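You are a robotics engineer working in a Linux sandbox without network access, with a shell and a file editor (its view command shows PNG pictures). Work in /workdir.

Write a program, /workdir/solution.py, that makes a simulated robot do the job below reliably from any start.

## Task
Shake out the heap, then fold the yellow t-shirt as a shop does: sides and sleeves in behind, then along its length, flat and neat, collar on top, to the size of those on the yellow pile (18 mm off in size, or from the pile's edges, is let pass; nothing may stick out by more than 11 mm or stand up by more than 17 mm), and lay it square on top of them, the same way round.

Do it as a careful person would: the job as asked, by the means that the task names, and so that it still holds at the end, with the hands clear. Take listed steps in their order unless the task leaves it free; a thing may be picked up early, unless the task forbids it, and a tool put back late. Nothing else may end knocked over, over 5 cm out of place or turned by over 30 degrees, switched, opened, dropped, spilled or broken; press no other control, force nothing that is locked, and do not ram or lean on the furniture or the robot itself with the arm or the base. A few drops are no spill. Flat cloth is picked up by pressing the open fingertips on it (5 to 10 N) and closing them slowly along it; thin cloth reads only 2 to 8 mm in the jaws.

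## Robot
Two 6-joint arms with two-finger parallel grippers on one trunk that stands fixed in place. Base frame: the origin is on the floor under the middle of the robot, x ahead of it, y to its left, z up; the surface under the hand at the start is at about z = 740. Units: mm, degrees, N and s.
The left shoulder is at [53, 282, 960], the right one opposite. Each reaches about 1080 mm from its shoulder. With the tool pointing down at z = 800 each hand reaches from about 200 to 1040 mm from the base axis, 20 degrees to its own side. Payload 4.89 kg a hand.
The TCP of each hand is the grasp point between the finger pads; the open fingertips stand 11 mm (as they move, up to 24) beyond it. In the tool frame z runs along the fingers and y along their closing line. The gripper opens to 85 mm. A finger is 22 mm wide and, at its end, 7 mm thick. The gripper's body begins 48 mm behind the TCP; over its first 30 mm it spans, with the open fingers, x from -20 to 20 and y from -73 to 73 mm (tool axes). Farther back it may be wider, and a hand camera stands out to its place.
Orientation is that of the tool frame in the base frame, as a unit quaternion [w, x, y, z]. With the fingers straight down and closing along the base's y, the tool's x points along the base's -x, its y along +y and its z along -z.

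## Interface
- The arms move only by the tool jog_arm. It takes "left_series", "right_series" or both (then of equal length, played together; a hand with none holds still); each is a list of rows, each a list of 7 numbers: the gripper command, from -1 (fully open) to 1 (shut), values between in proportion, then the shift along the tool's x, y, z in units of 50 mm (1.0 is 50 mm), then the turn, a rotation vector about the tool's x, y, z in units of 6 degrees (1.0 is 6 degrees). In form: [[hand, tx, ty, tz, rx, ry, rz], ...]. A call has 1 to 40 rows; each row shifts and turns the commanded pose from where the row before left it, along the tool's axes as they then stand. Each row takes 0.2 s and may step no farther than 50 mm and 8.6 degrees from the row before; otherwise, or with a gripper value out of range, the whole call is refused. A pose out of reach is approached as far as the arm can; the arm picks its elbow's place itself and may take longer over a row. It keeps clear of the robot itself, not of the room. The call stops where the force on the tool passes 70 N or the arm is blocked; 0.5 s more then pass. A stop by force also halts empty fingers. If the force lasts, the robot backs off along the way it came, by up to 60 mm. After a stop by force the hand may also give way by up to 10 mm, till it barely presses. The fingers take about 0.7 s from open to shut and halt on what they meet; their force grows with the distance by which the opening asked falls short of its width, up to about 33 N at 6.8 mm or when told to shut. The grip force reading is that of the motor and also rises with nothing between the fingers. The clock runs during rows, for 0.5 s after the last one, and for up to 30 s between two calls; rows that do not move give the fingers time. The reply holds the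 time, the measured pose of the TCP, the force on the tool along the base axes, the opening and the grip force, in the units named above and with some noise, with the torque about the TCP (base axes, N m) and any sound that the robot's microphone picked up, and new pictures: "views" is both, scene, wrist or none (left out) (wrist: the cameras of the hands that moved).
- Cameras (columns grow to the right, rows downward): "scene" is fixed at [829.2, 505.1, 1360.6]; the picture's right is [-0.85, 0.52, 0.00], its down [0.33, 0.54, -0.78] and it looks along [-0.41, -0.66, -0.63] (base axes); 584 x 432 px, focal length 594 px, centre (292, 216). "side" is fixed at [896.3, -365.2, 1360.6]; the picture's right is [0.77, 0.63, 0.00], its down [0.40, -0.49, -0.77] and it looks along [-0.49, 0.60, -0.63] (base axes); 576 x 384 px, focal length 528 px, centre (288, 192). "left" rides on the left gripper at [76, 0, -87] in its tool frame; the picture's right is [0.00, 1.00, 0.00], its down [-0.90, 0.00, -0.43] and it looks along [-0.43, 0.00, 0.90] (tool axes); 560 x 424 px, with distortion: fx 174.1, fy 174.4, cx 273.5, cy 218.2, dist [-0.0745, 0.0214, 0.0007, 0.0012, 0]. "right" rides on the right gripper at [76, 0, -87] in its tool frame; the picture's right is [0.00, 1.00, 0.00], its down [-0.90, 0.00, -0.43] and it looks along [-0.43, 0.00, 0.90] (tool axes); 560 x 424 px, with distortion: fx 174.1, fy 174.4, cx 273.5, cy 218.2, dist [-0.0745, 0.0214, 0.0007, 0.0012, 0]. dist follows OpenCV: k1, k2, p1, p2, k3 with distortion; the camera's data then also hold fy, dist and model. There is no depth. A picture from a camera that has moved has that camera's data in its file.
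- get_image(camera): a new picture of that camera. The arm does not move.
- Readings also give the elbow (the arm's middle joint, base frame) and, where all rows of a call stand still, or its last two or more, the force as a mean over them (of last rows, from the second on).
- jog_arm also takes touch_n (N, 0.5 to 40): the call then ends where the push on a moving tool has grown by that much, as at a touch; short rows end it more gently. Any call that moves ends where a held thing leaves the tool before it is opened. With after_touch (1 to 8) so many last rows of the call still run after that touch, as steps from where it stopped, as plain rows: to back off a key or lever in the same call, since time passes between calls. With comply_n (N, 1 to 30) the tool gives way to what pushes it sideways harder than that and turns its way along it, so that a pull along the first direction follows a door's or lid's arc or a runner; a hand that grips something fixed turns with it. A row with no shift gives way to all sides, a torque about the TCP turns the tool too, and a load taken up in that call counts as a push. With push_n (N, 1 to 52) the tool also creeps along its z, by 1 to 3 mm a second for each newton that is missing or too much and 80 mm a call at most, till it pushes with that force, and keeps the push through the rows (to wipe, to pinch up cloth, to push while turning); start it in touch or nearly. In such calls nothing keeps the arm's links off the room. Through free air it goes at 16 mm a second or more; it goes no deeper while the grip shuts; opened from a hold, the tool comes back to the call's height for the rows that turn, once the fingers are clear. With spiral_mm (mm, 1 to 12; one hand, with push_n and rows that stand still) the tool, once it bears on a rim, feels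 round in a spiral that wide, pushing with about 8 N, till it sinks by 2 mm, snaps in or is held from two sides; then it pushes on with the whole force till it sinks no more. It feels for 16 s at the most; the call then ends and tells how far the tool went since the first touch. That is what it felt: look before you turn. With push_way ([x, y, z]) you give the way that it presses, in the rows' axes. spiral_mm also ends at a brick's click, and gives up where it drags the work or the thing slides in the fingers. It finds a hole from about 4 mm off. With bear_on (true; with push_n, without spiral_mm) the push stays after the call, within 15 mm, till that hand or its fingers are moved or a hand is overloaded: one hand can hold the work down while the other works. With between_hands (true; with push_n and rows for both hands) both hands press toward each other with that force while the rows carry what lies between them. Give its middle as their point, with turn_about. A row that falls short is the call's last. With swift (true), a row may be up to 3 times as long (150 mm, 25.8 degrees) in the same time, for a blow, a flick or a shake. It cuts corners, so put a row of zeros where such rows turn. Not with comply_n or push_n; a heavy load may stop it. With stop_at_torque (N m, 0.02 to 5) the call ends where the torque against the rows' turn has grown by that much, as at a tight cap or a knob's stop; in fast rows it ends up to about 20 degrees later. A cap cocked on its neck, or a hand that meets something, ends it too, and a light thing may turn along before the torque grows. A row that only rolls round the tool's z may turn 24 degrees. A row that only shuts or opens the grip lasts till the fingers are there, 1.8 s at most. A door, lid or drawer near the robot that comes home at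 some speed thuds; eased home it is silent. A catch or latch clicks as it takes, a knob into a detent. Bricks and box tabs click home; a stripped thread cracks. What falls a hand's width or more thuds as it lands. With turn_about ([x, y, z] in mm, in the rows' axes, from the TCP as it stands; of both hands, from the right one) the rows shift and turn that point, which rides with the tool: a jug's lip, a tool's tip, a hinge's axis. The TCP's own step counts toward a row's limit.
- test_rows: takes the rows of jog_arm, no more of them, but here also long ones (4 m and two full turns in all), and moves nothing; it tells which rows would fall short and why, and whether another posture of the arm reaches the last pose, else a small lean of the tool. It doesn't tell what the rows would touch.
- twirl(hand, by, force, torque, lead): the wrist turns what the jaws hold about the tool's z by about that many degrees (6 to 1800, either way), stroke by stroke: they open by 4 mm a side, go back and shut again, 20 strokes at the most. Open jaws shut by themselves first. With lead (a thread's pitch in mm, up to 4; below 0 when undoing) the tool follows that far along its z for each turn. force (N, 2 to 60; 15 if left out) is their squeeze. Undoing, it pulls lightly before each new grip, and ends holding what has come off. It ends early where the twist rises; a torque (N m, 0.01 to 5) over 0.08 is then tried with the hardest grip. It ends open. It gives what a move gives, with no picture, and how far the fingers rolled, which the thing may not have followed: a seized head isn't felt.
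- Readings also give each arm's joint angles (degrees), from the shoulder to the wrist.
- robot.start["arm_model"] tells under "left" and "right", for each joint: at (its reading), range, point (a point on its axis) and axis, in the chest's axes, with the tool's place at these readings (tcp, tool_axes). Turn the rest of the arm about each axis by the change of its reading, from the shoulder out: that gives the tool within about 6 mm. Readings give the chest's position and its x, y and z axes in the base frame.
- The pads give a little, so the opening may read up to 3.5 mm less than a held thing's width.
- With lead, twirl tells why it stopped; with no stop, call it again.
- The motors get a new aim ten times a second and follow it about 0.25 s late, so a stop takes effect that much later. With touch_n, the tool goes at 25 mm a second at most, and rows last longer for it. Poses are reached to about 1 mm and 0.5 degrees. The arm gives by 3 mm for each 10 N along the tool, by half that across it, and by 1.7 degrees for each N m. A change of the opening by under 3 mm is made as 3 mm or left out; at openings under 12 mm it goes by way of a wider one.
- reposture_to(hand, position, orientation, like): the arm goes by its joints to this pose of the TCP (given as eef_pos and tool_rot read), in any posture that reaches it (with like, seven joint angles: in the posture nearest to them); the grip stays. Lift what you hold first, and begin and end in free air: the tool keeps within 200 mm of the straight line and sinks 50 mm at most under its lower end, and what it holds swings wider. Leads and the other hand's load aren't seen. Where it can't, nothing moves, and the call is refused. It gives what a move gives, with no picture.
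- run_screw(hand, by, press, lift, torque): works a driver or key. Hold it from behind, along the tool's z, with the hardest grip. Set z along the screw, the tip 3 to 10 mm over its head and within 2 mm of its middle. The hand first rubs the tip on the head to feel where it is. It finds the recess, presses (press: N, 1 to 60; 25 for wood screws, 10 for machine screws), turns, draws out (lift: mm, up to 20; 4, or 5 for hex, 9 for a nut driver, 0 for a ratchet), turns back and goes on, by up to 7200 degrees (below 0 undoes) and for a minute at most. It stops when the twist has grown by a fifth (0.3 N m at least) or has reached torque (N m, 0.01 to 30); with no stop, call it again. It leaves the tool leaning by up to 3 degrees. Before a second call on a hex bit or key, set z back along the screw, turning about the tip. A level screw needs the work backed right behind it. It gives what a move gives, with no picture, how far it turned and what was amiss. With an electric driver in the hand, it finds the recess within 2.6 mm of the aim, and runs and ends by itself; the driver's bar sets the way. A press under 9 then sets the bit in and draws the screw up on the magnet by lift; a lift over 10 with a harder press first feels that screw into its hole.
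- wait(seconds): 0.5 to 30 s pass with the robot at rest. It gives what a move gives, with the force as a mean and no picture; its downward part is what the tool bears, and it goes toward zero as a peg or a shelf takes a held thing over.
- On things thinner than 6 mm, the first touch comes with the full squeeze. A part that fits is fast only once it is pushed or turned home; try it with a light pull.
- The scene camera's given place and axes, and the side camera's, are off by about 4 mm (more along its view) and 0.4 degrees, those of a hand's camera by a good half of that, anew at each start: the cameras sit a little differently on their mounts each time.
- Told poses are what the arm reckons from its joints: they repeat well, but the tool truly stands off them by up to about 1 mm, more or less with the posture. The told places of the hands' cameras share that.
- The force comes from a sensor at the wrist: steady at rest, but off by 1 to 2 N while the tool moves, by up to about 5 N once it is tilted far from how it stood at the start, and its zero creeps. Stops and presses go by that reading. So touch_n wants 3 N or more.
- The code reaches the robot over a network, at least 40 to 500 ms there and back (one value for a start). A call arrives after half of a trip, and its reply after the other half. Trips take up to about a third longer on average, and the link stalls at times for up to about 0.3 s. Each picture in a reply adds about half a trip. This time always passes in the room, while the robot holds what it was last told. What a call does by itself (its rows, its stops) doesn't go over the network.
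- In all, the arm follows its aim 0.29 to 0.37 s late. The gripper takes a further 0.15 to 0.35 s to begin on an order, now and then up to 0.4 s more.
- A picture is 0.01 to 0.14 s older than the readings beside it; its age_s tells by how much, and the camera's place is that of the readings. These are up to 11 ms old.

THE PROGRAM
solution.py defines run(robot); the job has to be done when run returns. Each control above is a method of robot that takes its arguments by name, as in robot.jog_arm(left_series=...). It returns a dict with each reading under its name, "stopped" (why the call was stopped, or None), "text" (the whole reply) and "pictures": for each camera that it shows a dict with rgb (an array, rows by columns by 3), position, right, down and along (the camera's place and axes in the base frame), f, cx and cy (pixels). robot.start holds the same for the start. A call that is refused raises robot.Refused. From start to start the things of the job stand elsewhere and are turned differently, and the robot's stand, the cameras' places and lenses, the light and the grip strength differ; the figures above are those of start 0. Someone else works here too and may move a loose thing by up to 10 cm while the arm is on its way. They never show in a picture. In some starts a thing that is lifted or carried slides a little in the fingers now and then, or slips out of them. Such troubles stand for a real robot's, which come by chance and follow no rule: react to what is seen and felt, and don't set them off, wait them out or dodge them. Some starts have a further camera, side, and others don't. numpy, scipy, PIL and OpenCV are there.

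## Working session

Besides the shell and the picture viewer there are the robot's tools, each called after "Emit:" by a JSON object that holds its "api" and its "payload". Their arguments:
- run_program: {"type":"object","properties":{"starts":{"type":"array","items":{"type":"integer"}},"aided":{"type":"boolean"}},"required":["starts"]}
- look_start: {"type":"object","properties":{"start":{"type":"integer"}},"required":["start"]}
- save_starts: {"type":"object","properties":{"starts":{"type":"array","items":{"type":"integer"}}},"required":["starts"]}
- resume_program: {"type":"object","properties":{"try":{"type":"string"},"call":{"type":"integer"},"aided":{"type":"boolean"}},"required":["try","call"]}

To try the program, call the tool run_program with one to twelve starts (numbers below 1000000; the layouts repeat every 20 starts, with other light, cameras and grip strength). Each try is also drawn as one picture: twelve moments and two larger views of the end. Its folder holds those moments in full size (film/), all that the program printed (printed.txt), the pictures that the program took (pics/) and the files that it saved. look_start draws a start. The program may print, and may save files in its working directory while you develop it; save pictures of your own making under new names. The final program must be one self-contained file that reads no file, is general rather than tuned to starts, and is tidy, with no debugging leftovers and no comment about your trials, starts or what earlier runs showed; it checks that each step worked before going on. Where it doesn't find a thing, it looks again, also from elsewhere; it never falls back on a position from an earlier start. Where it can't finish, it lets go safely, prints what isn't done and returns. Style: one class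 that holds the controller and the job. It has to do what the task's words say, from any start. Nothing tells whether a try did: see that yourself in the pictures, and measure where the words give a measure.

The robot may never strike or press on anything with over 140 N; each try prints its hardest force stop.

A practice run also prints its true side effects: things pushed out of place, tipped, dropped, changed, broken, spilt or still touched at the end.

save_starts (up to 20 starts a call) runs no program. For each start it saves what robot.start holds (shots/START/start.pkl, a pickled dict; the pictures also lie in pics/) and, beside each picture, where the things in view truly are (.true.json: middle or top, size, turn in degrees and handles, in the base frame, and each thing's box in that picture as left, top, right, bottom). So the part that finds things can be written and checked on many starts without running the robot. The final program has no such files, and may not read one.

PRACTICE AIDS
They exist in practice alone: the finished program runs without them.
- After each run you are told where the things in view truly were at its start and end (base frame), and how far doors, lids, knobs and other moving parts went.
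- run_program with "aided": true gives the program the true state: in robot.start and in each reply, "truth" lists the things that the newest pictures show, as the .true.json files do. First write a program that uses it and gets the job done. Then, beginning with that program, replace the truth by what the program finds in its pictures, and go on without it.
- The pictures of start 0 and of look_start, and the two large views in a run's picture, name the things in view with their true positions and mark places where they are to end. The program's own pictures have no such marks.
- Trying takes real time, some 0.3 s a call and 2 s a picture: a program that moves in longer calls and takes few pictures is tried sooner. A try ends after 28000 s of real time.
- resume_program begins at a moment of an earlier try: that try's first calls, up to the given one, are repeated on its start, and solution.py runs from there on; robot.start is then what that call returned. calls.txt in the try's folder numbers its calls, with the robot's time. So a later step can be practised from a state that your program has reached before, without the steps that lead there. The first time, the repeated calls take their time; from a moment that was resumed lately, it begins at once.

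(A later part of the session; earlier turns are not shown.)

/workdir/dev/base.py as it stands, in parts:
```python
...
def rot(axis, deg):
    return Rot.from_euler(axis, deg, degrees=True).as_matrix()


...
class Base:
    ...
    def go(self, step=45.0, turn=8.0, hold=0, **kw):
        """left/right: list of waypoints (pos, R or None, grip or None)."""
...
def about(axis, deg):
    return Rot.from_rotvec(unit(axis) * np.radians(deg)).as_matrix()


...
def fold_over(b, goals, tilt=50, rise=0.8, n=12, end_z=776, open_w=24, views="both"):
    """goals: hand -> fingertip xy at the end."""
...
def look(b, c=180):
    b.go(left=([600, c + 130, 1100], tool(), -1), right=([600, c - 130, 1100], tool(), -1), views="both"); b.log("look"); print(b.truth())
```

```bash
cd /workdir; ls; ls runs dev tools; cat dev/base.py; cat dev/e8.py
```

```text
dev
pics
runs
shots
solution.py
start0
tmp
tools
dev:
base.py
e1.py
e2.py
e3.py
e4.py
e5.py
e6.py
e7.py
e8.py

runs:
002_start19
003_start0
004_start10
004_start16
004_start4
005_start10
006_start10
007_start10
008_start10
009_start10

tools:
geo.py
kin.py
last.sh
mont.py
show.py
import time, pickle
import numpy as np
import cv2
from scipy.spatial.transform import Rotation as Rot

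HANDS = ("left", "right")
TABLE = 740.0
DOWN = np.diag([-1.0, 1.0, -1.0])


def rot(axis, deg):
    return Rot.from_euler(axis, deg, degrees=True).as_matrix()


def tool(yaw=0.0, pitch=0.0, roll=0.0):
    """Fingers down, rolled about themselves, pitched up to point along yaw."""
    return rot("z", yaw) @ rot("y", -pitch) @ rot("z", roll) @ DOWN


class Base:
    def __init__(self, robot):
        self.robot = robot
        self.last = robot.start
        self.grip = {h: (-1.0 if self.last[h + "_width"] > 60 else 1.0 if self.last[h + "_width"] < 12 else 1 - self.last[h + "_width"] / 42.5) for h in HANDS}
        self.t0 = time.time()

    def pos(self, h):
        return np.array(self.last[h + "_eef_pos"], float)

    def ori(self, h):
        w, x, y, z = self.last[h + "_tool_rot"]
        return Rot.from_quat([x, y, z, w]).as_matrix()

    def log(self, tag=""):
        r = self.last
        print(f"[{time.time()-self.t0:6.1f}s t={r['t']:.1f}] {tag}", r.get("stopped") or "",
              *[f"| {h[0]} {r[h+'_eef_pos']} F{r[h+'_wrist_force']} w{r[h+'_width']} g{r[h+'_finger_force']}" for h in HANDS], flush=True)

    def truth(self):
        for t in self.last.get("truth", []) or []:
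            if t["name"] == "yellow t-shirt":
                return t

    def rows(self, h, poses):
        p, R = self.pos(h), self.ori(h)
        out = []
        for q, S, g in poses:
            d = R.T @ (np.asarray(q) - p) / 50
            w = Rot.from_matrix(R.T @ S).as_rotvec(degrees=True) / 6
            out.append([float(g), *map(float, d), *map(float, w)])
            p, R = np.asarray(q, float), S
        return out

    def play(self, paths, **kw):
        series = {h: self.rows(h, p) for h, p in paths.items()}
        n = len(next(iter(series.values())))
        for i in range(0, n, 40):
            k = dict(kw)
            if i + 40 < n:
                k.pop("views", None)
            self.last = self.robot.jog_arm(**{h + "_series": s[i:i + 40] for h, s in series.items()}, **k)
            if self.last["stopped"]:
                break
        for h in paths:
            self.grip[h] = paths[h][-1][2]
        return self.last

    def go(self, step=45.0, turn=8.0, hold=0, **kw):
        """left/right: list of waypoints (pos, R or None, grip or None)."""
        ways = {h: kw.pop(h) for h in HANDS if h in kw}
        ways = {h: (w if isinstance(w, list) else [w]) for h, w in ways.items()}
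        cur = {h: (self.pos(h), self.ori(h), self.grip[h]) for h in ways}
        paths = {h: [] for h in ways}
        for i in range(max(len(w) for w in ways.values())):
            tgt, n = {}, 1
            for h, w in ways.items():
                wp = list(w[min(i, len(w) - 1)]) + [None] * 3
                p, R, g = cur[h]
                tgt[h] = (p if wp[0] is None else np.array(wp[0], float), R if wp[1] is None else wp[1], g if wp[2] is None else wp[2])
                ang = Rot.from_matrix(R.T @ tgt[h][1]).magnitude() * 180 / np.pi
                n = max(n, int(np.ceil(np.linalg.norm(tgt[h][0] - p) / step - 1e-6)), int(np.ceil(ang / turn - 1e-6)))
            for h in ways:
                (p, R, g), (q, S, e) = cur[h], tgt[h]
                w = Rot.from_matrix(R.T @ S).as_rotvec()
                for k in range(1, n + 1):
                    a = k / n
                    paths[h].append((p + (q - p) * a, R @ Rot.from_rotvec(w * a).as_matrix(), e))
                cur[h] = tgt[h]
        for h in ways:
            paths[h] += [paths[h][-1]] * hold
        return self.play(paths, **kw)

    def snap(self, *cams):
        out = {}
        for c in cams:
            r = self.robot.get_image(camera=c)
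            out[c] = r["pictures"][c]
            if "left_eef_pos" in r:
                self.last = r
        return out

    def pinch(self, spots, width=40.0, force=7.0, lift=60):
        """spots: hand -> (xy, R)."""
        g = 1 - width / 42.5
        tip = 22.0
        self.go(**{h: [([*xy, TABLE + tip + lift], R, g), ([*xy, TABLE + tip + 6],)] for h, (xy, R) in spots.items()}, step=40)
        self.log("above")
        rows = [[g, 0, 0, 0, 0, 0, 0]] * 2 + [[g + (1 - g) * k / 5, 0.002 * (-1) ** k, 0, 0, 0, 0, 0] for k in range(1, 6)] + [[1, 0.002, 0, 0, 0, 0, 0]]
        self.last = self.robot.jog_arm(**{h + "_series": rows for h in spots}, push_n=force, views="wrist")
        for h in spots:
            self.grip[h] = 1.0
        self.log("pinched")

    def shirt(self):
        r = self.robot.get_image(camera="scene")
        t = [t for t in r["truth"] if t["name"] == "yellow t-shirt"]
        return t[0] if t else None


SGN = {"left": 1, "right": -1}
OTHER = {"left": "right", "right": "left"}


def side(h, pitch=75, roll=0, yaw=70):
    return tool(-SGN[h] * yaw, pitch, roll)


def unit(v):
    v = np.asarray(v, float)
    return v / np.linalg.norm(v)


def about(axis, deg):
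    return Rot.from_rotvec(unit(axis) * np.radians(deg)).as_matrix()


def jaws(out, near_roll=0):
    """Tool down, closing along out (xy), roll nearest to near_roll."""
    a = np.degrees(np.arctan2(out[1], out[0])) - 90
    a = (a - near_roll + 90) % 180 - 90 + near_roll
    return tool(0, 0, a)


def edge_pinch(b, spots, width=32.0, force=7.0, lift=50, bite=None, views="wrist"):
    """spots: hand -> (edge xy, outward unit xy, R). The inner finger stays, the outer sweeps."""
    g = 1 - width / 42.5
    bite = width - 2 if bite is None else bite
    way = {}
    for h, (e, out, R) in spots.items():
        c = np.asarray(e) - np.asarray(out) * (bite - width / 2)
        way[h] = [([*c, TABLE + 23 + lift], R, g), ([*c, TABLE + 23 + 6],)]
    b.go(**way, step=40)
    series = {}
    for h, (e, out, R) in spots.items():
        d = -R.T @ np.r_[out, 0] * (width / 2 - 2) / 5 / 50
        series[h + "_series"] = [[g, 0, 0, 0, 0, 0, 0]] * 2 + [[g + (1 - g) * k / 5, *map(float, d), 0, 0, 0] for k in range(1, 6)] + [[1, 0.002, 0, 0, 0, 0, 0]]
        b.grip[h] = 1.0
    b.last = b.robot.jog_arm(**series, push_n=force, views=views)
    b.log("pinched")


def fold_over(b, goals, tilt=50, rise=0.8, n=12, end_z=776, open_w=24, views="both"):
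    """goals: hand -> fingertip xy at the end."""
    paths, back = {}, {}
    for h, q in goals.items():
        p0, R0 = b.pos(h), b.ori(h)
        t0 = p0 + 23 * R0[:, 2]
        d = np.r_[q, 0] - np.r_[t0[:2], 0]
        r = np.linalg.norm(d) / 2
        ax = np.cross([0, 0, 1], d)
        paths[h] = []
        for k in range(1, n + 1):
            a = np.pi * k / n
            R = about(ax, tilt * k / n) @ R0
            t = t0 + d * (1 - np.cos(a)) / 2 + [0, 0, rise * r * np.sin(a) + (end_z - 23 * np.cos(np.radians(tilt)) - t0[2]) * min(1, 2 * k / n)]
            paths[h].append((t - 23 * R[:, 2], R, 1.0))
        back[h] = [(paths[h][-1][0] - 25 * R[:, 2] + 8 * unit(d),), (paths[h][-1][0] - 60 * R[:, 2] + [0, 0, 40], R0)]
    b.play(paths, views=views); b.log("over")
    b.go(**{h: (None, None, 1 - open_w / 42.5) for h in goals}); b.log("open")
    b.go(**back, step=20); b.log("back")


def look(b, c=180):
    b.go(left=([600, c + 130, 1100], tool(), -1), right=([600, c - 130, 1100], tool(), -1), views="both"); b.log("look"); print(b.truth())

def run(robot):
    b = Base(robot)
    c = 184; F = 105
    # right side, two hands
    b.go(left=([500, 100, 950], tool()), right=([780, -20, 950], tool()))
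    edge_pinch(b, {"right": ([800, 11], [0, -1], tool()), "left": ([522, -42], [0, -1], tool())})
    tips = {h: b.pos(h)[:2] for h in HANDS}
    fold_over(b, {h: [p[0], 2 * (c - F) - p[1]] for h, p in tips.items()})
    look(b)
    # left side, one hand
    edge_pinch(b, {"left": ([495, 402], [0, 1], tool())})
    p = b.pos("left"); fold_over(b, {"left": [p[0], 2 * (c + F) - p[1]]}, views="wrist")
    b.go(left=([660, 330, 1000], tool()), views="both")
    edge_pinch(b, {"left": ([796, 360], [0, 1], tool())})
    p = b.pos("left"); fold_over(b, {"left": [p[0], 2 * (c + F) - p[1]]}, views="wrist")
    look(b)
```

```bash
cd /workdir; cat tools/kin.py; cat tools/geo.py; cat tools/show.py; cat tools/last.sh
```

```text
import numpy as np, pickle
from scipy.spatial.transform import Rotation as Rot
S=pickle.load(open('/workdir/shots/0/start.pkl','rb'))
M=S['arm_model']; CH=np.array([0,0,960.])
IDX=[0,1,3,4,5,6]
def rot(axis,deg): return Rot.from_euler(axis,deg,degrees=True).as_matrix()
DOWN=np.diag([-1.,1,-1])
def tool(yaw=0,pitch=0,roll=0): return rot('z',yaw)@rot('y',-pitch)@rot('z',roll)@DOWN
def q0(h): return np.array(M[h]['at'])[IDX]
def fk(h,q):
    m=M[h]; R=np.eye(3); t=np.zeros(3); pts=[];axs=[]
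    for k,i in enumerate(IDX):
        a=np.array(m['axis'][i]); p=np.array(m['point'][i])
        pts.append(R@p+t+CH); axs.append(R@a)
        r=Rot.from_rotvec(a/np.linalg.norm(a)*np.radians(q[k]-m['at'][i])).as_matrix()
        t=R@(p-r@p)+t; R=R@r
    return R@np.array(m['tcp'])+t+CH, R@np.array(m['tool_axes']).T, np.array(pts), np.array(axs)
def ik(h,p,Rt,q):
    q=q.copy(); rng=np.array(M[h]['range'])[IDX]
    for it in range(60):
        P,R,pts,axs=fk(h,q)
        e=np.r_[p-P,200*Rot.from_matrix(Rt@R.T).as_rotvec()]
        if np.linalg.norm(e)<0.2: break
        J=np.vstack([np.cross(axs,P-pts).T,200*axs.T])
        dq=np.degrees(np.linalg.solve(J.T@J+100*np.eye(6),J.T@e))
        dq*=min(1,15/np.abs(dq).max())
        q=np.clip(q+dq,rng[:,0],rng[:,1])
    return q,np.linalg.norm(e)
def follow(h,ways,q=None,verbose=True):
    q=q0(h) if q is None else q
    for p,Rt in ways:
        P,R,_,_=fk(h,q); w=Rot.from_matrix(R.T@Rt).as_rotvec(); p=np.array(p,float)
        n=int(max(np.linalg.norm(p-P)/50,np.degrees(np.linalg.norm(w))/8))+1; worst=0; mx=0
        for k in range(1,n+1):
            q2,e=ik(h,P+(p-P)*k/n,R@Rot.from_rotvec(w*k/n).as_matrix(),q); mx=max(mx,np.abs(q2-q).max()); q=q2; worst=max(worst,e)
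        if verbose: print(h,p,'q',q.round(0),'err %.0f worst %.0f maxstep %.0f'%(e,worst,mx),'pts',fk(h,q)[2][2:].round(0).tolist())
    return q,e

def links(h,p,R):
    """closed form: returns stretch, elbow, wrist1, wrist2, wrist3, q5"""
    s=1 if h=='left' else -1
    base=np.array([60,420*s,960.])
    W=np.asarray(p,float)-242*R[:,2]
    d=(W-base)[:2]; r=np.linalg.norm(d)
    a=np.arctan2(d[1],d[0])+s*np.arcsin(min(133/r,1))
    e=np.array([np.cos(a),np.sin(a),0]); n=np.array([-np.sin(a),np.cos(a),0])
    ax=np.cross(R[:,2],n); sn=np.linalg.norm(ax); ax/=sn
    w2=W-100*ax; w1=w2+s*127*n
    u,v=(w1-base)@e,w1[2]-base[2]; D=np.hypot(u,v)
    c=np.clip((425**2+D*D-392**2)/(2*425*D),-1,1); t=np.arctan2(v,u)+np.arccos(c)
    el=base+425*(np.cos(t)*e+np.array([0,0,np.sin(t)]))
    return D,el,w1,w2,W,np.degrees(np.arcsin(sn))
import numpy as np, cv2, json, pickle
def load(png):
    j=json.load(open(png[:-4]+'.json'))
    for k in ('position','right','down','along','dist'):
        if k in j: j[k]=np.array(j[k],float)
    j['rgb']=cv2.imread(png)[:,:,::-1].copy()
    return j
def project(c,P):
    d=np.asarray(P,float)-c['position']
    z=d@c['along']; zz=np.where(z>1,z,1)
    x=d@c['right']/zz; y=d@c['down']/zz
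    ok=z>1
    if c.get('dist') is not None:
        k1,k2,p1,p2,k3=c['dist']; r2=x*x+y*y
        ok&=r2<9
        g=1+k1*r2+k2*r2*r2+k3*r2**3
        x,y=x*g+2*p1*x*y+p2*(r2+2*x*x), y*g+p1*(r2+2*y*y)+2*p2*x*y
    u=c['f']*x+c['cx']; v=c.get('fy',c['f'])*y+c['cy']
    return np.where(ok,u,-1e3),np.where(ok,v,-1e3)
def ortho(c,z=740,x0=100,x1=1200,y0=-800,y1=1000,res=2.0):
    # rows: x descending (far at top), cols: y descending (left at left)
    xs=x1-res*(np.arange(int((x1-x0)/res))+.5); ys=y1-res*(np.arange(int((y1-y0)/res))+.5)
    X,Y=np.meshgrid(xs,ys,indexing='ij')
    u,v=project(c,np.stack([X,Y,np.full_like(X,z)],-1))
    return cv2.remap(c['rgb'],u.astype('f4'),v.astype('f4'),cv2.INTER_CUBIC)
def grid(im,x0=100,x1=1200,y0=-800,y1=1000,res=2.0,step=100):
    im=np.ascontiguousarray(im)
    for x in range(int(np.ceil(x0/step))*step,int(x1)+1,step):
        r=int((x1-x)/res); cv2.line(im,(0,r),(8,r),(255,255,255)); cv2.putText(im,str(x),(10,r+4),0,0.35,(255,255,255))
        for y in range(int(np.ceil(y0/step))*step,int(y1)+1,step):
            cv2.drawMarker(im,(int((y1-y)/res),r),(255,255,255),cv2.MARKER_CROSS,4)
    for y in range(int(np.ceil(y0/step))*step,int(y1)+1,step):
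        cv2.putText(im,str(y),(int((y1-y)/res)-12,12),0,0.35,(255,255,255))
    return im
import sys,glob; sys.path.insert(0,'/workdir/tools')
from geo import *; from mont import mont
# usage: show.py out cols width  items...   item: path or path@ortho[:z]
ims=[];l=[]
B=dict(x0=300,x1=950,y0=-220,y1=520,res=1.0)
for a in sys.argv[4:]:
    if '@' in a:
        f,o=a.split('@'); o=[float(v) for v in o.split(',')] if o else []
        b=dict(B); z=o[0] if o else 742
        if len(o)>=5: b=dict(x0=o[1],x1=o[2],y0=o[3],y1=o[4],res=(o[4]-o[3])/700)
        ims.append(grid(ortho(load(f),z=z,**b),**b)[:,:,::-1].copy())
    else: f=a; ims.append(cv2.imread(f))
    l.append(f.replace('runs/','').replace('pics/',''))
mont(ims,sys.argv[1],int(sys.argv[2]),int(sys.argv[3]),l)
#!/bin/bash
# usage: last.sh cols width spec...   spec: cam:index[@ortho]  (index python style)
cd /workdir; R=${RUN:-$(ls -d runs/* | tail -1)}; P=$R/pics; cols=$1; w=$2; shift 2
args=$(python3 - "$P" "$@" <<'P'
import sys,glob
P=sys.argv[1]
for s in sys.argv[2:]:
    o=''
    if '@' in s: s,o=s.split('@'); o='@'+o
    c,i=s.split(':')
    try: print(sorted(glob.glob(f'{P}/*_{c}.png'))[int(i)]+o)
    except IndexError: pass
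P
)
python3 tools/show.py tmp/m.png $cols $w $args; date
```

View /workdir/start0/pics/000_scene.png

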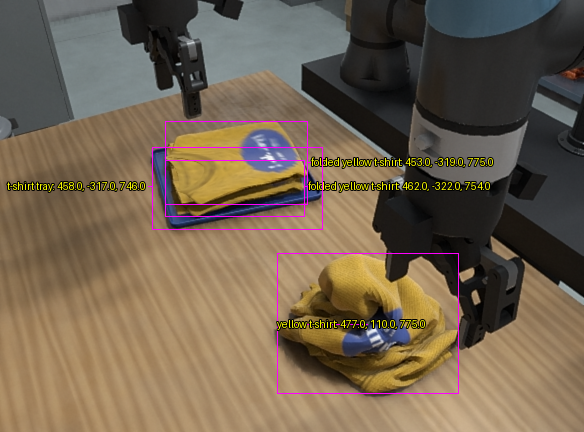

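```bash
cd /workdir; for r in 005 006 007 008 009; do echo == $r; ls runs/${r}_start10/pics | grep png | tr '\n' ' '; echo; done; cat runs/009_start10/calls.txt | cut -c1-150; cat dev/e7.py dev/e6.py
```

```text
== 005
022_left.png 022_right.png 022_scene.png 024_left.png 027_left.png 029_left.png 029_right.png 029_scene.png 034_left.png 034_right.png 034_scene.png 035_left.png 035_right.png 035_scene.png 037_left.png 037_right.png 037_scene.png 
== 006
042_left.png 042_right.png 042_scene.png 044_left.png 044_right.png 046_left.png 046_right.png 046_scene.png 047_left.png 047_right.png 047_scene.png 048_left.png 048_right.png 048_scene.png 049_left.png 049_right.png 050_left.png 050_right.png 050_scene.png 
== 007
055_left.png 055_right.png 055_scene.png 056_left.png 056_right.png 057_left.png 057_right.png 059_left.png 059_right.png 
== 008
056_left.png 056_right.png 056_scene.png 060_left.png 060_right.png 061_left.png 061_right.png 061_scene.png 062_left.png 062_right.png 062_scene.png 063_left.png 063_right.png 063_scene.png 064_left.png 064_right.png 065_left.png 065_right.png 065_scene.png 
== 009
068_left.png 068_right.png 068_scene.png 071_left.png 071_right.png 073_left.png 073_right.png 073_scene.png 074_left.png 074_right.png 074_scene.png 075_left.png 075_right.png 075_scene.png 076_left.png 076_right.png 076_scene.png 077_left.png 077_right.png 078_left.png 078_right.png 078_scene.png 
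1 3.6 s jog_arm
2 5.1 s jog_arm
3 8.3 s jog_arm
4 12.1 s jog_arm
5 12.4 s get_image
6 14.7 s jog_arm
7 16.9 s jog_arm
8 23.0 s jog_arm
9 25.2 s jog_arm
10 28.7 s jog_arm
11 29.0 s get_image
12 31.4 s jog_arm
13 33.5 s jog_arm
14 35.8 s jog_arm
15 39.5 s jog_arm
16 44.0 s jog_arm
17 46.6 s jog_arm
18 50.2 s jog_arm
19 52.3 s jog_arm
20 60.9 s jog_arm
21 65.0 s jog_arm
22 67.0 s jog_arm
23 68.6 s jog_arm
24 70.1 s jog_arm
25 73.0 s jog_arm
26 78.0 s jog_arm
27 80.2 s jog_arm
28 83.2 s jog_arm
29 87.5 s jog_arm
30 93.4 s jog_arm
31 97.7 s jog_arm
32 100.0 s jog_arm
33 106.3 s jog_arm
34 108.5 s jog_arm
35 110.2 s jog_arm
36 114.1 s jog_arm
37 116.0 s jog_arm
38 119.8 s jog_arm
39 123.9 s jog_arm
40 127.0 s jog_arm
41 132.7 s jog_arm
42 134.9 s jog_arm
43 139.0 s jog_arm
44 142.8 s jog_arm
45 144.8 s jog_arm
46 148.2 s jog_arm
47 152.7 s jog_arm
48 155.7 s jog_arm
49 161.1 s jog_arm
50 164.0 s jog_arm
51 166.2 s jog_arm
52 170.5 s jog_arm

def run(robot):
    b = Base(robot)
    b.go(left=([420, 330, 900], tool(0, 0, -90), 0), right=([420, 50, 900], tool(0, 0, 90), 0))
    b.pinch({"left": (np.array([413, 325]), tool(0, 0, -100)), "right": (np.array([414, 32]), tool(0, 0, 100))})
    d = np.linalg.norm(b.pos("left") - b.pos("right")) + 4; c = 170
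    def both(x, z, p=0, r=90):
        return ([x, c + d / 2, z], tool(0, p, -r)), ([x, c - d / 2, z], tool(0, p, r))
    def seq(*w):
        w = [both(*a) for a in w]
        return dict(left=[a[0] for a in w], right=[a[1] for a in w])
    b.go(**seq((460, 920, 0, 150), (600, 1240, 10, 150)), views="both", hold=1)
    b.log("up"); print(b.truth())
    pl, pr = b.pos("left"), b.pos("right")
    s = [[0, 0, 0], [-70, 0, 40], [0, 0, -10], [-70, 0, 40], [0, 0, -10], [0, 0, 0], [0, 0, 0], [0, 0, 0]]
    b.play({"left": [(pl + a, b.ori("left"), 1) for a in s], "right": [(pr + a, b.ori("right"), 1) for a in s]}, swift=True, views="both"); b.log("shaken"); print(b.truth())
    b.go(**seq((880, 1210, 50, 150), (820, 1140, 35, 150), (560, 890, 0, 150)), views="both"); b.log("half"); print(b.truth())
    b.go(**seq((470, 800, 0, 130), (410, 770, 0, 100)), views="both"); b.log("laid"); print(b.truth())
    b.go(left=(None, None, 0.4), right=(None, None, 0.4), views="wrist")
    b.go(left=[(b.pos("left") + [-15, 0, 60],), ([620, 330, 1120], tool(), -1)], right=[(b.pos("right") + [-15, 0, 60],), ([620, 50, 1120], tool(), -1)], views="both"); b.log("look"); print(b.truth())

def run(robot):
    b = Base(robot)
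    b.go(left=([440, 330, 900], tool(0, 0, -90), 0), right=([440, 50, 900], tool(0, 0, 90), 0))
    b.pinch({"left": (np.array([447, 325]), tool(0, 0, -110)), "right": (np.array([446, 45]), tool(0, 0, 110))})
    d = np.linalg.norm(b.pos("left") - b.pos("right")) + 8; c = 170
    def both(x, z, p=0):
        return ([x, c + d / 2, z], tool(0, p, -90)), ([x, c - d / 2, z], tool(0, p, 90))
    def seq(*w):
        w = [both(*a) for a in w]
        return dict(left=[a[0] for a in w], right=[a[1] for a in w])
    b.go(**seq((490, 900), (660, 1240, 45)), views="both", hold=1)
    b.log("up"); print(b.truth())
    pl, pr = b.pos("left"), b.pos("right")
    s = [[0, 0, 0], [50, 0, 60], [-50, 0, -20], [50, 0, 60], [-50, 0, -20], [0, 0, 0], [0, 0, 0], [0, 0, 0]]
    b.play({"left": [(pl + a, b.ori("left"), 1) for a in s], "right": [(pr + a, b.ori("right"), 1) for a in s]}, swift=True, views="both"); b.log("shaken"); print(b.truth())
    b.go(**seq((880, 1215, 60), (820, 1140, 55), (470, 800, 20), (410, 770, 12)), views="both"); b.log("laid"); print(b.truth())
    b.go(left=(None, None, 0.4), right=(None, None, 0.4), views="wrist")
    b.go(left=[(b.pos("left") + [-15, 0, 60],), ([620, 330, 1120], tool(), -1)], right=[(b.pos("right") + [-15, 0, 60],), ([620, 50, 1120], tool(), -1)], views="both"); b.log("look"); print(b.truth())
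```

View /workdir/runs/009_start10/film.png

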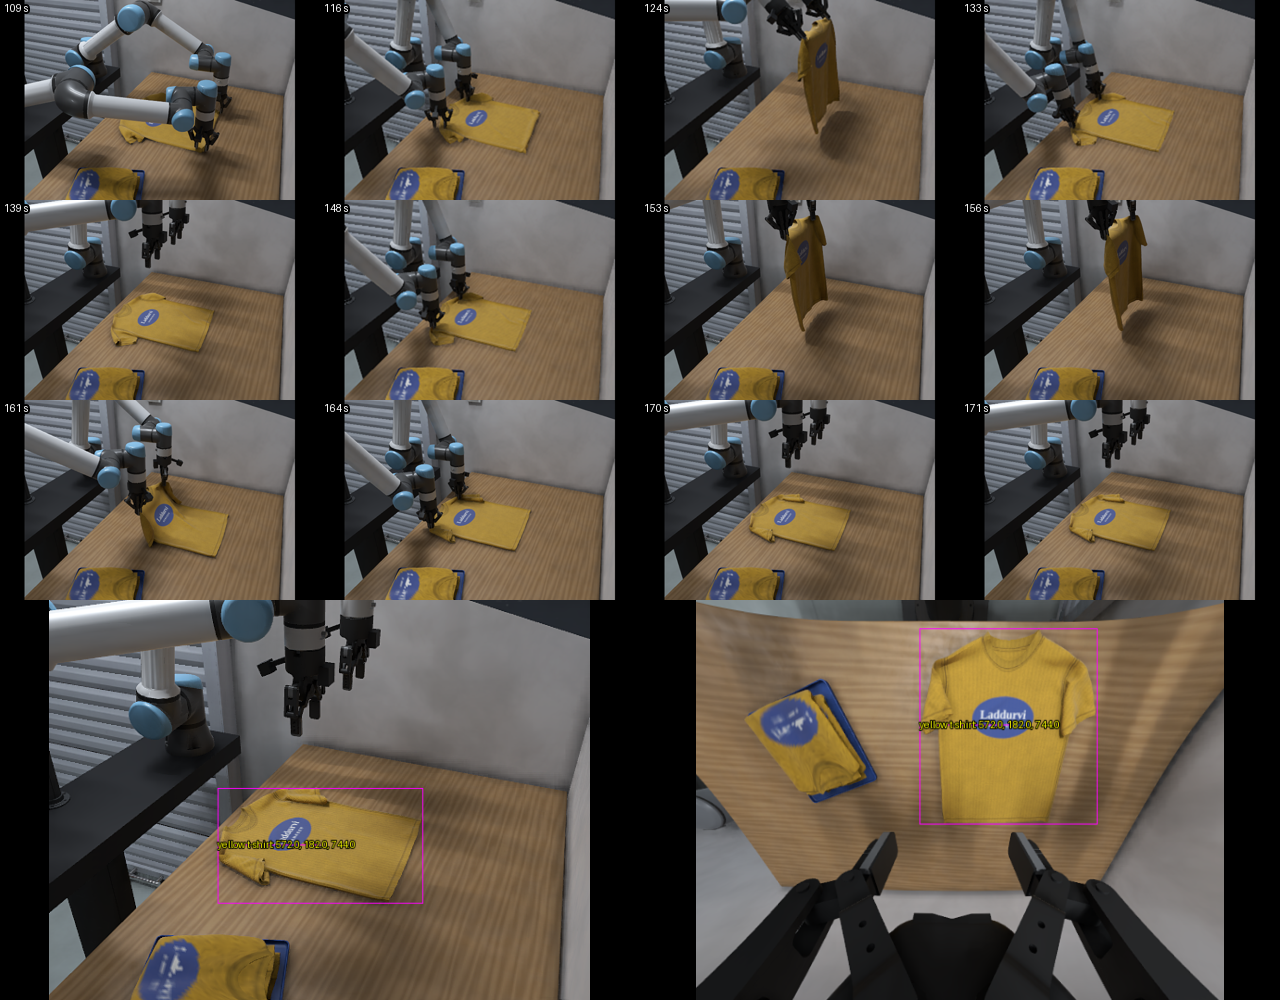

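```bash
cd /workdir; python3 - <<'E'
s=open('dev/e8.py').read()
s=s.replace('def fold_over(b, goals, tilt=50,','def fold_over(b, goals, tilt=50, pitch={},')
s=s.replace('R = about(ax, tilt * k / n) @ R0','R = rot("y", -pitch.get(h, 0) * min(1, 2 * k / n)) @ about(ax, tilt * k / n) @ R0')
s=s.replace('for h, p in tips.items()})','for h, p in tips.items()}, tilt=0, pitch={"right": 20})')
s=s.replace('[0, 0, 40], R0)]','[0, 0, 40],)]')
s=s.replace('views="wrist")\n    b.go(left=([660','tilt=40, views="wrist")\n    b.go(left=([660').replace('views="wrist")\n    look(b)','tilt=40, views="wrist")\n    look(b)')
open('dev/e8.py','w').write(s)
E
tail -16 dev/e8.py; cat dev/base.py dev/e8.py > solution.py; RUN=runs/009_start10 tools/last.sh 2 700 left:-1@ right:-1@
```

```text
def run(robot):
    b = Base(robot)
    c = 184; F = 105
    # right side, two hands
    b.go(left=([500, 100, 950], tool()), right=([780, -20, 950], tool()))
    edge_pinch(b, {"right": ([800, 11], [0, -1], tool()), "left": ([522, -42], [0, -1], tool())})
    tips = {h: b.pos(h)[:2] for h in HANDS}
    fold_over(b, {h: [p[0], 2 * (c - F) - p[1]] for h, p in tips.items()}, tilt=0, pitch={"right": 20})
    look(b)
    # left side, one hand
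    edge_pinch(b, {"left": ([495, 402], [0, 1], tool())})
    p = b.pos("left"); fold_over(b, {"left": [p[0], 2 * (c + F) - p[1]]}, tilt=40, views="wrist")
    b.go(left=([660, 330, 1000], tool()), views="both")
    edge_pinch(b, {"left": ([796, 360], [0, 1], tool())})
    p = b.pos("left"); fold_over(b, {"left": [p[0], 2 * (c + F) - p[1]]}, tilt=40, views="wrist")
    look(b)
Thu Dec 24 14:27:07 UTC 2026
```

View /workdir/tmp/m.png

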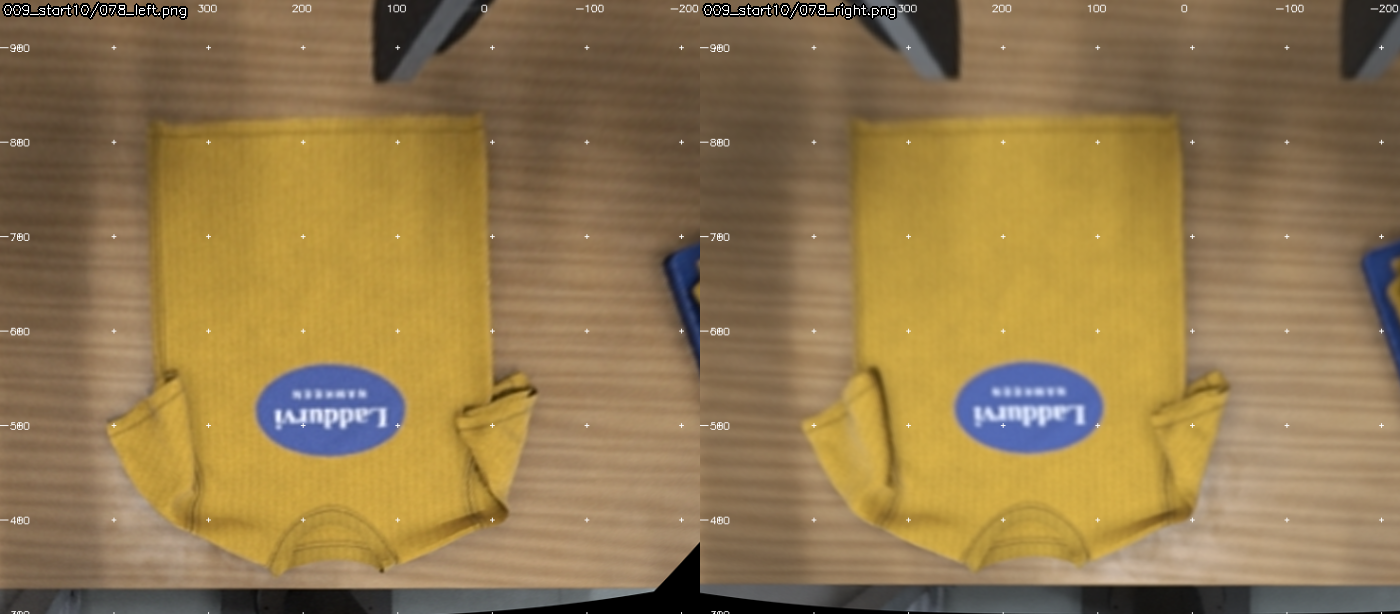

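Emit:
{"api": "resume_program", "payload": {"try": "009_start10", "call": 52, "aided": true}}

```text
start 10: the program crashed; ended at 179 s after 3 calls; force stops 0; side effects: free tee is still touched; picture: runs/010_start10/film.png
truly, at the start (base frame, mm): yellow t-shirt middle [609.0, 40.0, 775.0], its own corners (two of the hem, then the upper outer ends) [[690.0, 35.0, 742.0], [614.0, 17.0, 741.0], [592.0, 138.0, 741.0], [670.0, -33.0, 744.0]], the middle of its top edge [518.0, 93.0, 741.0], 17% lying open; folded yellow t-shirt middle [588.0, -332.0, 775.0], turned -70.0 degrees; folded yellow t-shirt middle [597.0, -321.0, 754.0], turned -72.0 degrees; t-shirt tray middle [592.0, -328.0, 746.0], turned -71.0 degrees
truly, at the end (base frame, mm): yellow t-shirt middle [574.0, 180.0, 744.0], its own corners (two of the hem, then the upper outer ends) [[824.0, 36.0, 743.0], [821.0, 352.0, 753.0], [493.0, 406.0, 753.0], [508.0, 26.0, 751.0]], the middle of its top edge [361.0, 174.0, 742.0], 89% lying open; folded yellow t-shirt middle [597.0, -321.0, 754.0], turned -72.0 degrees; t-shirt tray middle [592.0, -328.0, 746.0], turned -71.0 degrees; folded yellow t-shirt middle [588.0, -332.0, 775.0], turned -70.0 degrees
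[  24.3s t=178.4] pinched  | l [522.8, -15.5, 767.9] F[0.6, -1.4, 4.9] w2.2 g30.6 | r [800.6, 38.4, 766.1] F[-0.4, -2.2, 8.0] w2.2 g31.4
Traceback (most recent call last):
  File "solution.py", line 193, in run
    fold_over(b, {h: [p[0], 2 * (c - F) - p[1]] for h, p in tips.items()}, tilt=0, pitch={"right": 20})
    ~~~~~~~~~^^^^^^^^^^^^^^^^^^^^^^^^^^^^^^^^^^^^^^^^^^^^^^^^^^^^^^^^^^^^^^^^^^^^^^^^^^^^^^^^^^^^^^^^^^
TypeError: fold_over() got an unexpected keyword argument 'pitch'
```

```bash
cd /workdir; python3 - <<'E'
s=open('dev/base.py').read()
s=s.replace('def fold_over(b, goals, tilt=50,','def fold_over(b, goals, tilt=50, pitch={},')
s=s.replace('R = about(ax, tilt * k / n) @ R0','R = rot("y", -pitch.get(h, 0) * min(1, 2 * k / n)) @ about(ax, tilt * k / n) @ R0')
s=s.replace('[0, 0, 40], R0)]','[0, 0, 40],)]')
open('dev/base.py','w').write(s)
E
cat dev/base.py dev/e8.py > solution.py; python3 -m pyflakes solution.py 2>&1 | head; grep -n "pitch" solution.py
```

```text
python3.13: No module named pyflakes
15:def tool(yaw=0.0, pitch=0.0, roll=0.0):
16:    """Fingers down, rolled about themselves, pitched up to point along yaw."""
17:    return rot("z", yaw) @ rot("y", -pitch) @ rot("z", roll) @ DOWN
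124:def side(h, pitch=75, roll=0, yaw=70):
125:    return tool(-SGN[h] * yaw, pitch, roll)
162:def fold_over(b, goals, tilt=50, pitch={}, rise=0.8, n=12, end_z=776, open_w=24, views="both"):
174:            R = rot("y", -pitch.get(h, 0) * min(1, 2 * k / n)) @ about(ax, tilt * k / n) @ R0
193:    fold_over(b, {h: [p[0], 2 * (c - F) - p[1]] for h, p in tips.items()}, tilt=0, pitch={"right": 20})
```

Emit:
{"api": "resume_program", "payload": {"try": "009_start10", "call": 52, "aided": true}}

```text
start 10: the program ran to its end; ended at 219 s after 19 calls; force stops 0; side effects: none; picture: runs/011_start10/film.png
truly, at the start (base frame, mm): yellow t-shirt middle [609.0, 40.0, 775.0], its own corners (two of the hem, then the upper outer ends) [[690.0, 35.0, 742.0], [614.0, 17.0, 741.0], [592.0, 138.0, 741.0], [670.0, -33.0, 744.0]], the middle of its top edge [518.0, 93.0, 741.0], 17% lying open; folded yellow t-shirt middle [588.0, -332.0, 775.0], turned -70.0 degrees; folded yellow t-shirt middle [597.0, -321.0, 754.0], turned -72.0 degrees; t-shirt tray middle [592.0, -328.0, 746.0], turned -71.0 degrees
truly, at the end (base frame, mm): yellow t-shirt middle [577.0, 188.0, 747.0], its own corners (two of the hem, then the upper outer ends) [[824.0, 110.0, 755.0], [826.0, 345.0, 751.0], [496.0, 210.0, 762.0], [521.0, 137.0, 750.0]], the middle of its top edge [361.0, 174.0, 742.0], 65% lying open
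3.0 g30.5 | r [800.2, 39.2, 766.0] F[-0.1, -1.9, 6.7] w2.2 g30.4
[  47.0s t=182.1] over  | l [522.5, 175.5, 773.6] F[0.7, 0.3, 0.4] w3.0 g31.3 | r [792.2, 119.2, 771.0] F[-1.1, -0.3, 0.9] w2.2 g31.1
[  60.7s t=184.3] open  | l [522.4, 175.1, 773.5] F[0.6, 0.8, 0.5] w23.7 g0.1 | r [792.0, 119.1, 770.5] F[-1.4, 0.4, 0.4] w24.4 g0.0
[  68.6s t=186.4] back  | l [522.3, 173.7, 875.6] F[0.2, 1.0, -0.9] w23.7 g0.0 | r [771.1, 119.0, 870.9] F[-1.5, 0.3, -1.1] w24.4 g0.1
[  71.6s t=188.8] look  | l [601.1, 310.1, 1099.6] F[0.1, 0.5, -0.5] w84.7 g0.0 | r [600.3, 50.8, 1100.1] F[-0.4, -0.5, -0.1] w84.7 g0.1
{'name': 'yellow t-shirt', 'centre': [576.0, 201.0, 747.0], 'corners': [[413.0, 353.0, 752.0], [379.0, 81.0, 746.0], [823.0, 62.0, 742.0], [826.0, 354.0, 747.0]], 'top_z': 772.0, 'own_corners': [[824.0, 110.0, 755.0], [825.0, 346.0, 753.0], [493.0, 406.0, 753.0], [521.0, 137.0, 750.0]], 'lies_open': 0.74, 'neck': [361.0, 174.0, 742.0]}
[  93.4s t=194.8] pinched  | l [495.9, 375.3, 766.3] F[0.3, 2.0, 7.2] w4.4 g5.0 | r [599.9, 50.6, 1100.5] F[-0.3, -0.5, -0.4] w84.7 g0.0
[ 116.8s t=198.3] over  | l [495.5, 187.3, 773.0] F[0.2, 0.3, 1.7] w4.1 g3.0 | r [600.0, 50.5, 1100.4] F[-0.3, -0.8, 0.0] w84.7 g0.0
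[ 126.3s t=200.0] open  | l [495.8, 187.2, 773.1] F[0.4, 0.2, 1.2] w24.1 g0.1 | r [600.0, 50.6, 1100.4] F[-0.3, -0.5, -0.2] w84.7 g0.0
[ 136.8s t=202.2] back  | l [495.0, 149.9, 862.3] F[0.3, 0.0, 0.3] w24.1 g0.1 | r [600.0, 50.7, 1100.4] F[-0.1, -0.7, -0.2] w84.7 g0.1
[ 145.7s t=208.5] pinched  | l [541.5, 192.5, 887.1] F[0.4, 0.2, 1.2] w0.0 g24.4 | r [600.0, 50.4, 1100.4] F[-0.3, -0.4, -0.2] w84.7 g0.0
[ 150.4s t=212.0] over  | l [541.5, 390.3, 780.5] F[0.5, 1.1, -0.4] w0.0 g24.7 | r [600.1, 50.5, 1100.4] F[-0.4, -0.1, -0.2] w84.7 g0.0
[ 152.4s t=213.7] open  | l [541.3, 390.1, 780.6] F[0.6, 0.9, -0.5] w24.1 g0.1 | r [600.0, 50.4, 1100.5] F[-0.6, -0.3, -0.2] w84.7 g0.0
[ 154.8s t=215.9] back  | l [541.8, 402.2, 880.7] F[0.5, 0.7, -0.9] w24.1 g0.1 | r [600.0, 50.4, 1100.4] F[-0.3, -0.2, 0.0] w84.7 g0.0
[ 159.5s t=218.1] look  | l [599.1, 309.2, 1099.3] F[0.3, 0.5, -0.4] w85.1 g0.1 | r [599.8, 50.2, 1099.8] F[-0.2, 0.6, 0.3] w84.7 g0.0
{'name': 'yellow t-shirt', 'centre': [577.0, 188.0, 747.0], 'corners': [[372.0, 283.0, 751.0], [379.0, 81.0, 745.0], [823.0, 62.0, 742.0], [825.0, 354.0, 747.0]], 'top_z': 772.0, 'own_corners': [[824.0, 110.0, 755.0], [826.0, 345.0, 751.0], [496.0, 210.0, 762.0], [521.0, 137.0, 750.0]], 'lies_open': 0.65, 'neck': [361.0, 174.0, 742.0]}
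```

```bash
cd /workdir; ls runs/011_start10/pics | grep png | tr '\n' ' '
```

```text
083_left.png 083_right.png 083_scene.png 086_left.png 086_right.png 087_left.png 087_right.png 087_scene.png 090_left.png 090_right.png 090_scene.png 092_left.png 093_left.png 097_left.png 097_scene.png 099_left.png 100_left.png 104_left.png 104_right.png 104_scene.png 
```

```bash
cd /workdir; tools/last.sh 3 520 right:3@ left:3@ right:-1@ scene:2 scene:3 scene:-1 left:1 left:2 left:5; cat runs/011_start10/calls.txt | tail -20
```

```text
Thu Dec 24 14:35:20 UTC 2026
52 170.5 s jog_arm
53 173.4 s jog_arm
54 175.8 s jog_arm
55 178.4 s jog_arm
56 182.1 s jog_arm
57 184.3 s jog_arm
58 186.4 s jog_arm
59 188.8 s jog_arm
60 192.2 s jog_arm
61 194.8 s jog_arm
62 198.3 s jog_arm
63 200.0 s jog_arm
64 202.2 s jog_arm
65 203.8 s jog_arm
66 205.9 s jog_arm
67 208.5 s jog_arm
68 212.0 s jog_arm
69 213.7 s jog_arm
70 215.9 s jog_arm
71 218.1 s jog_arm
```

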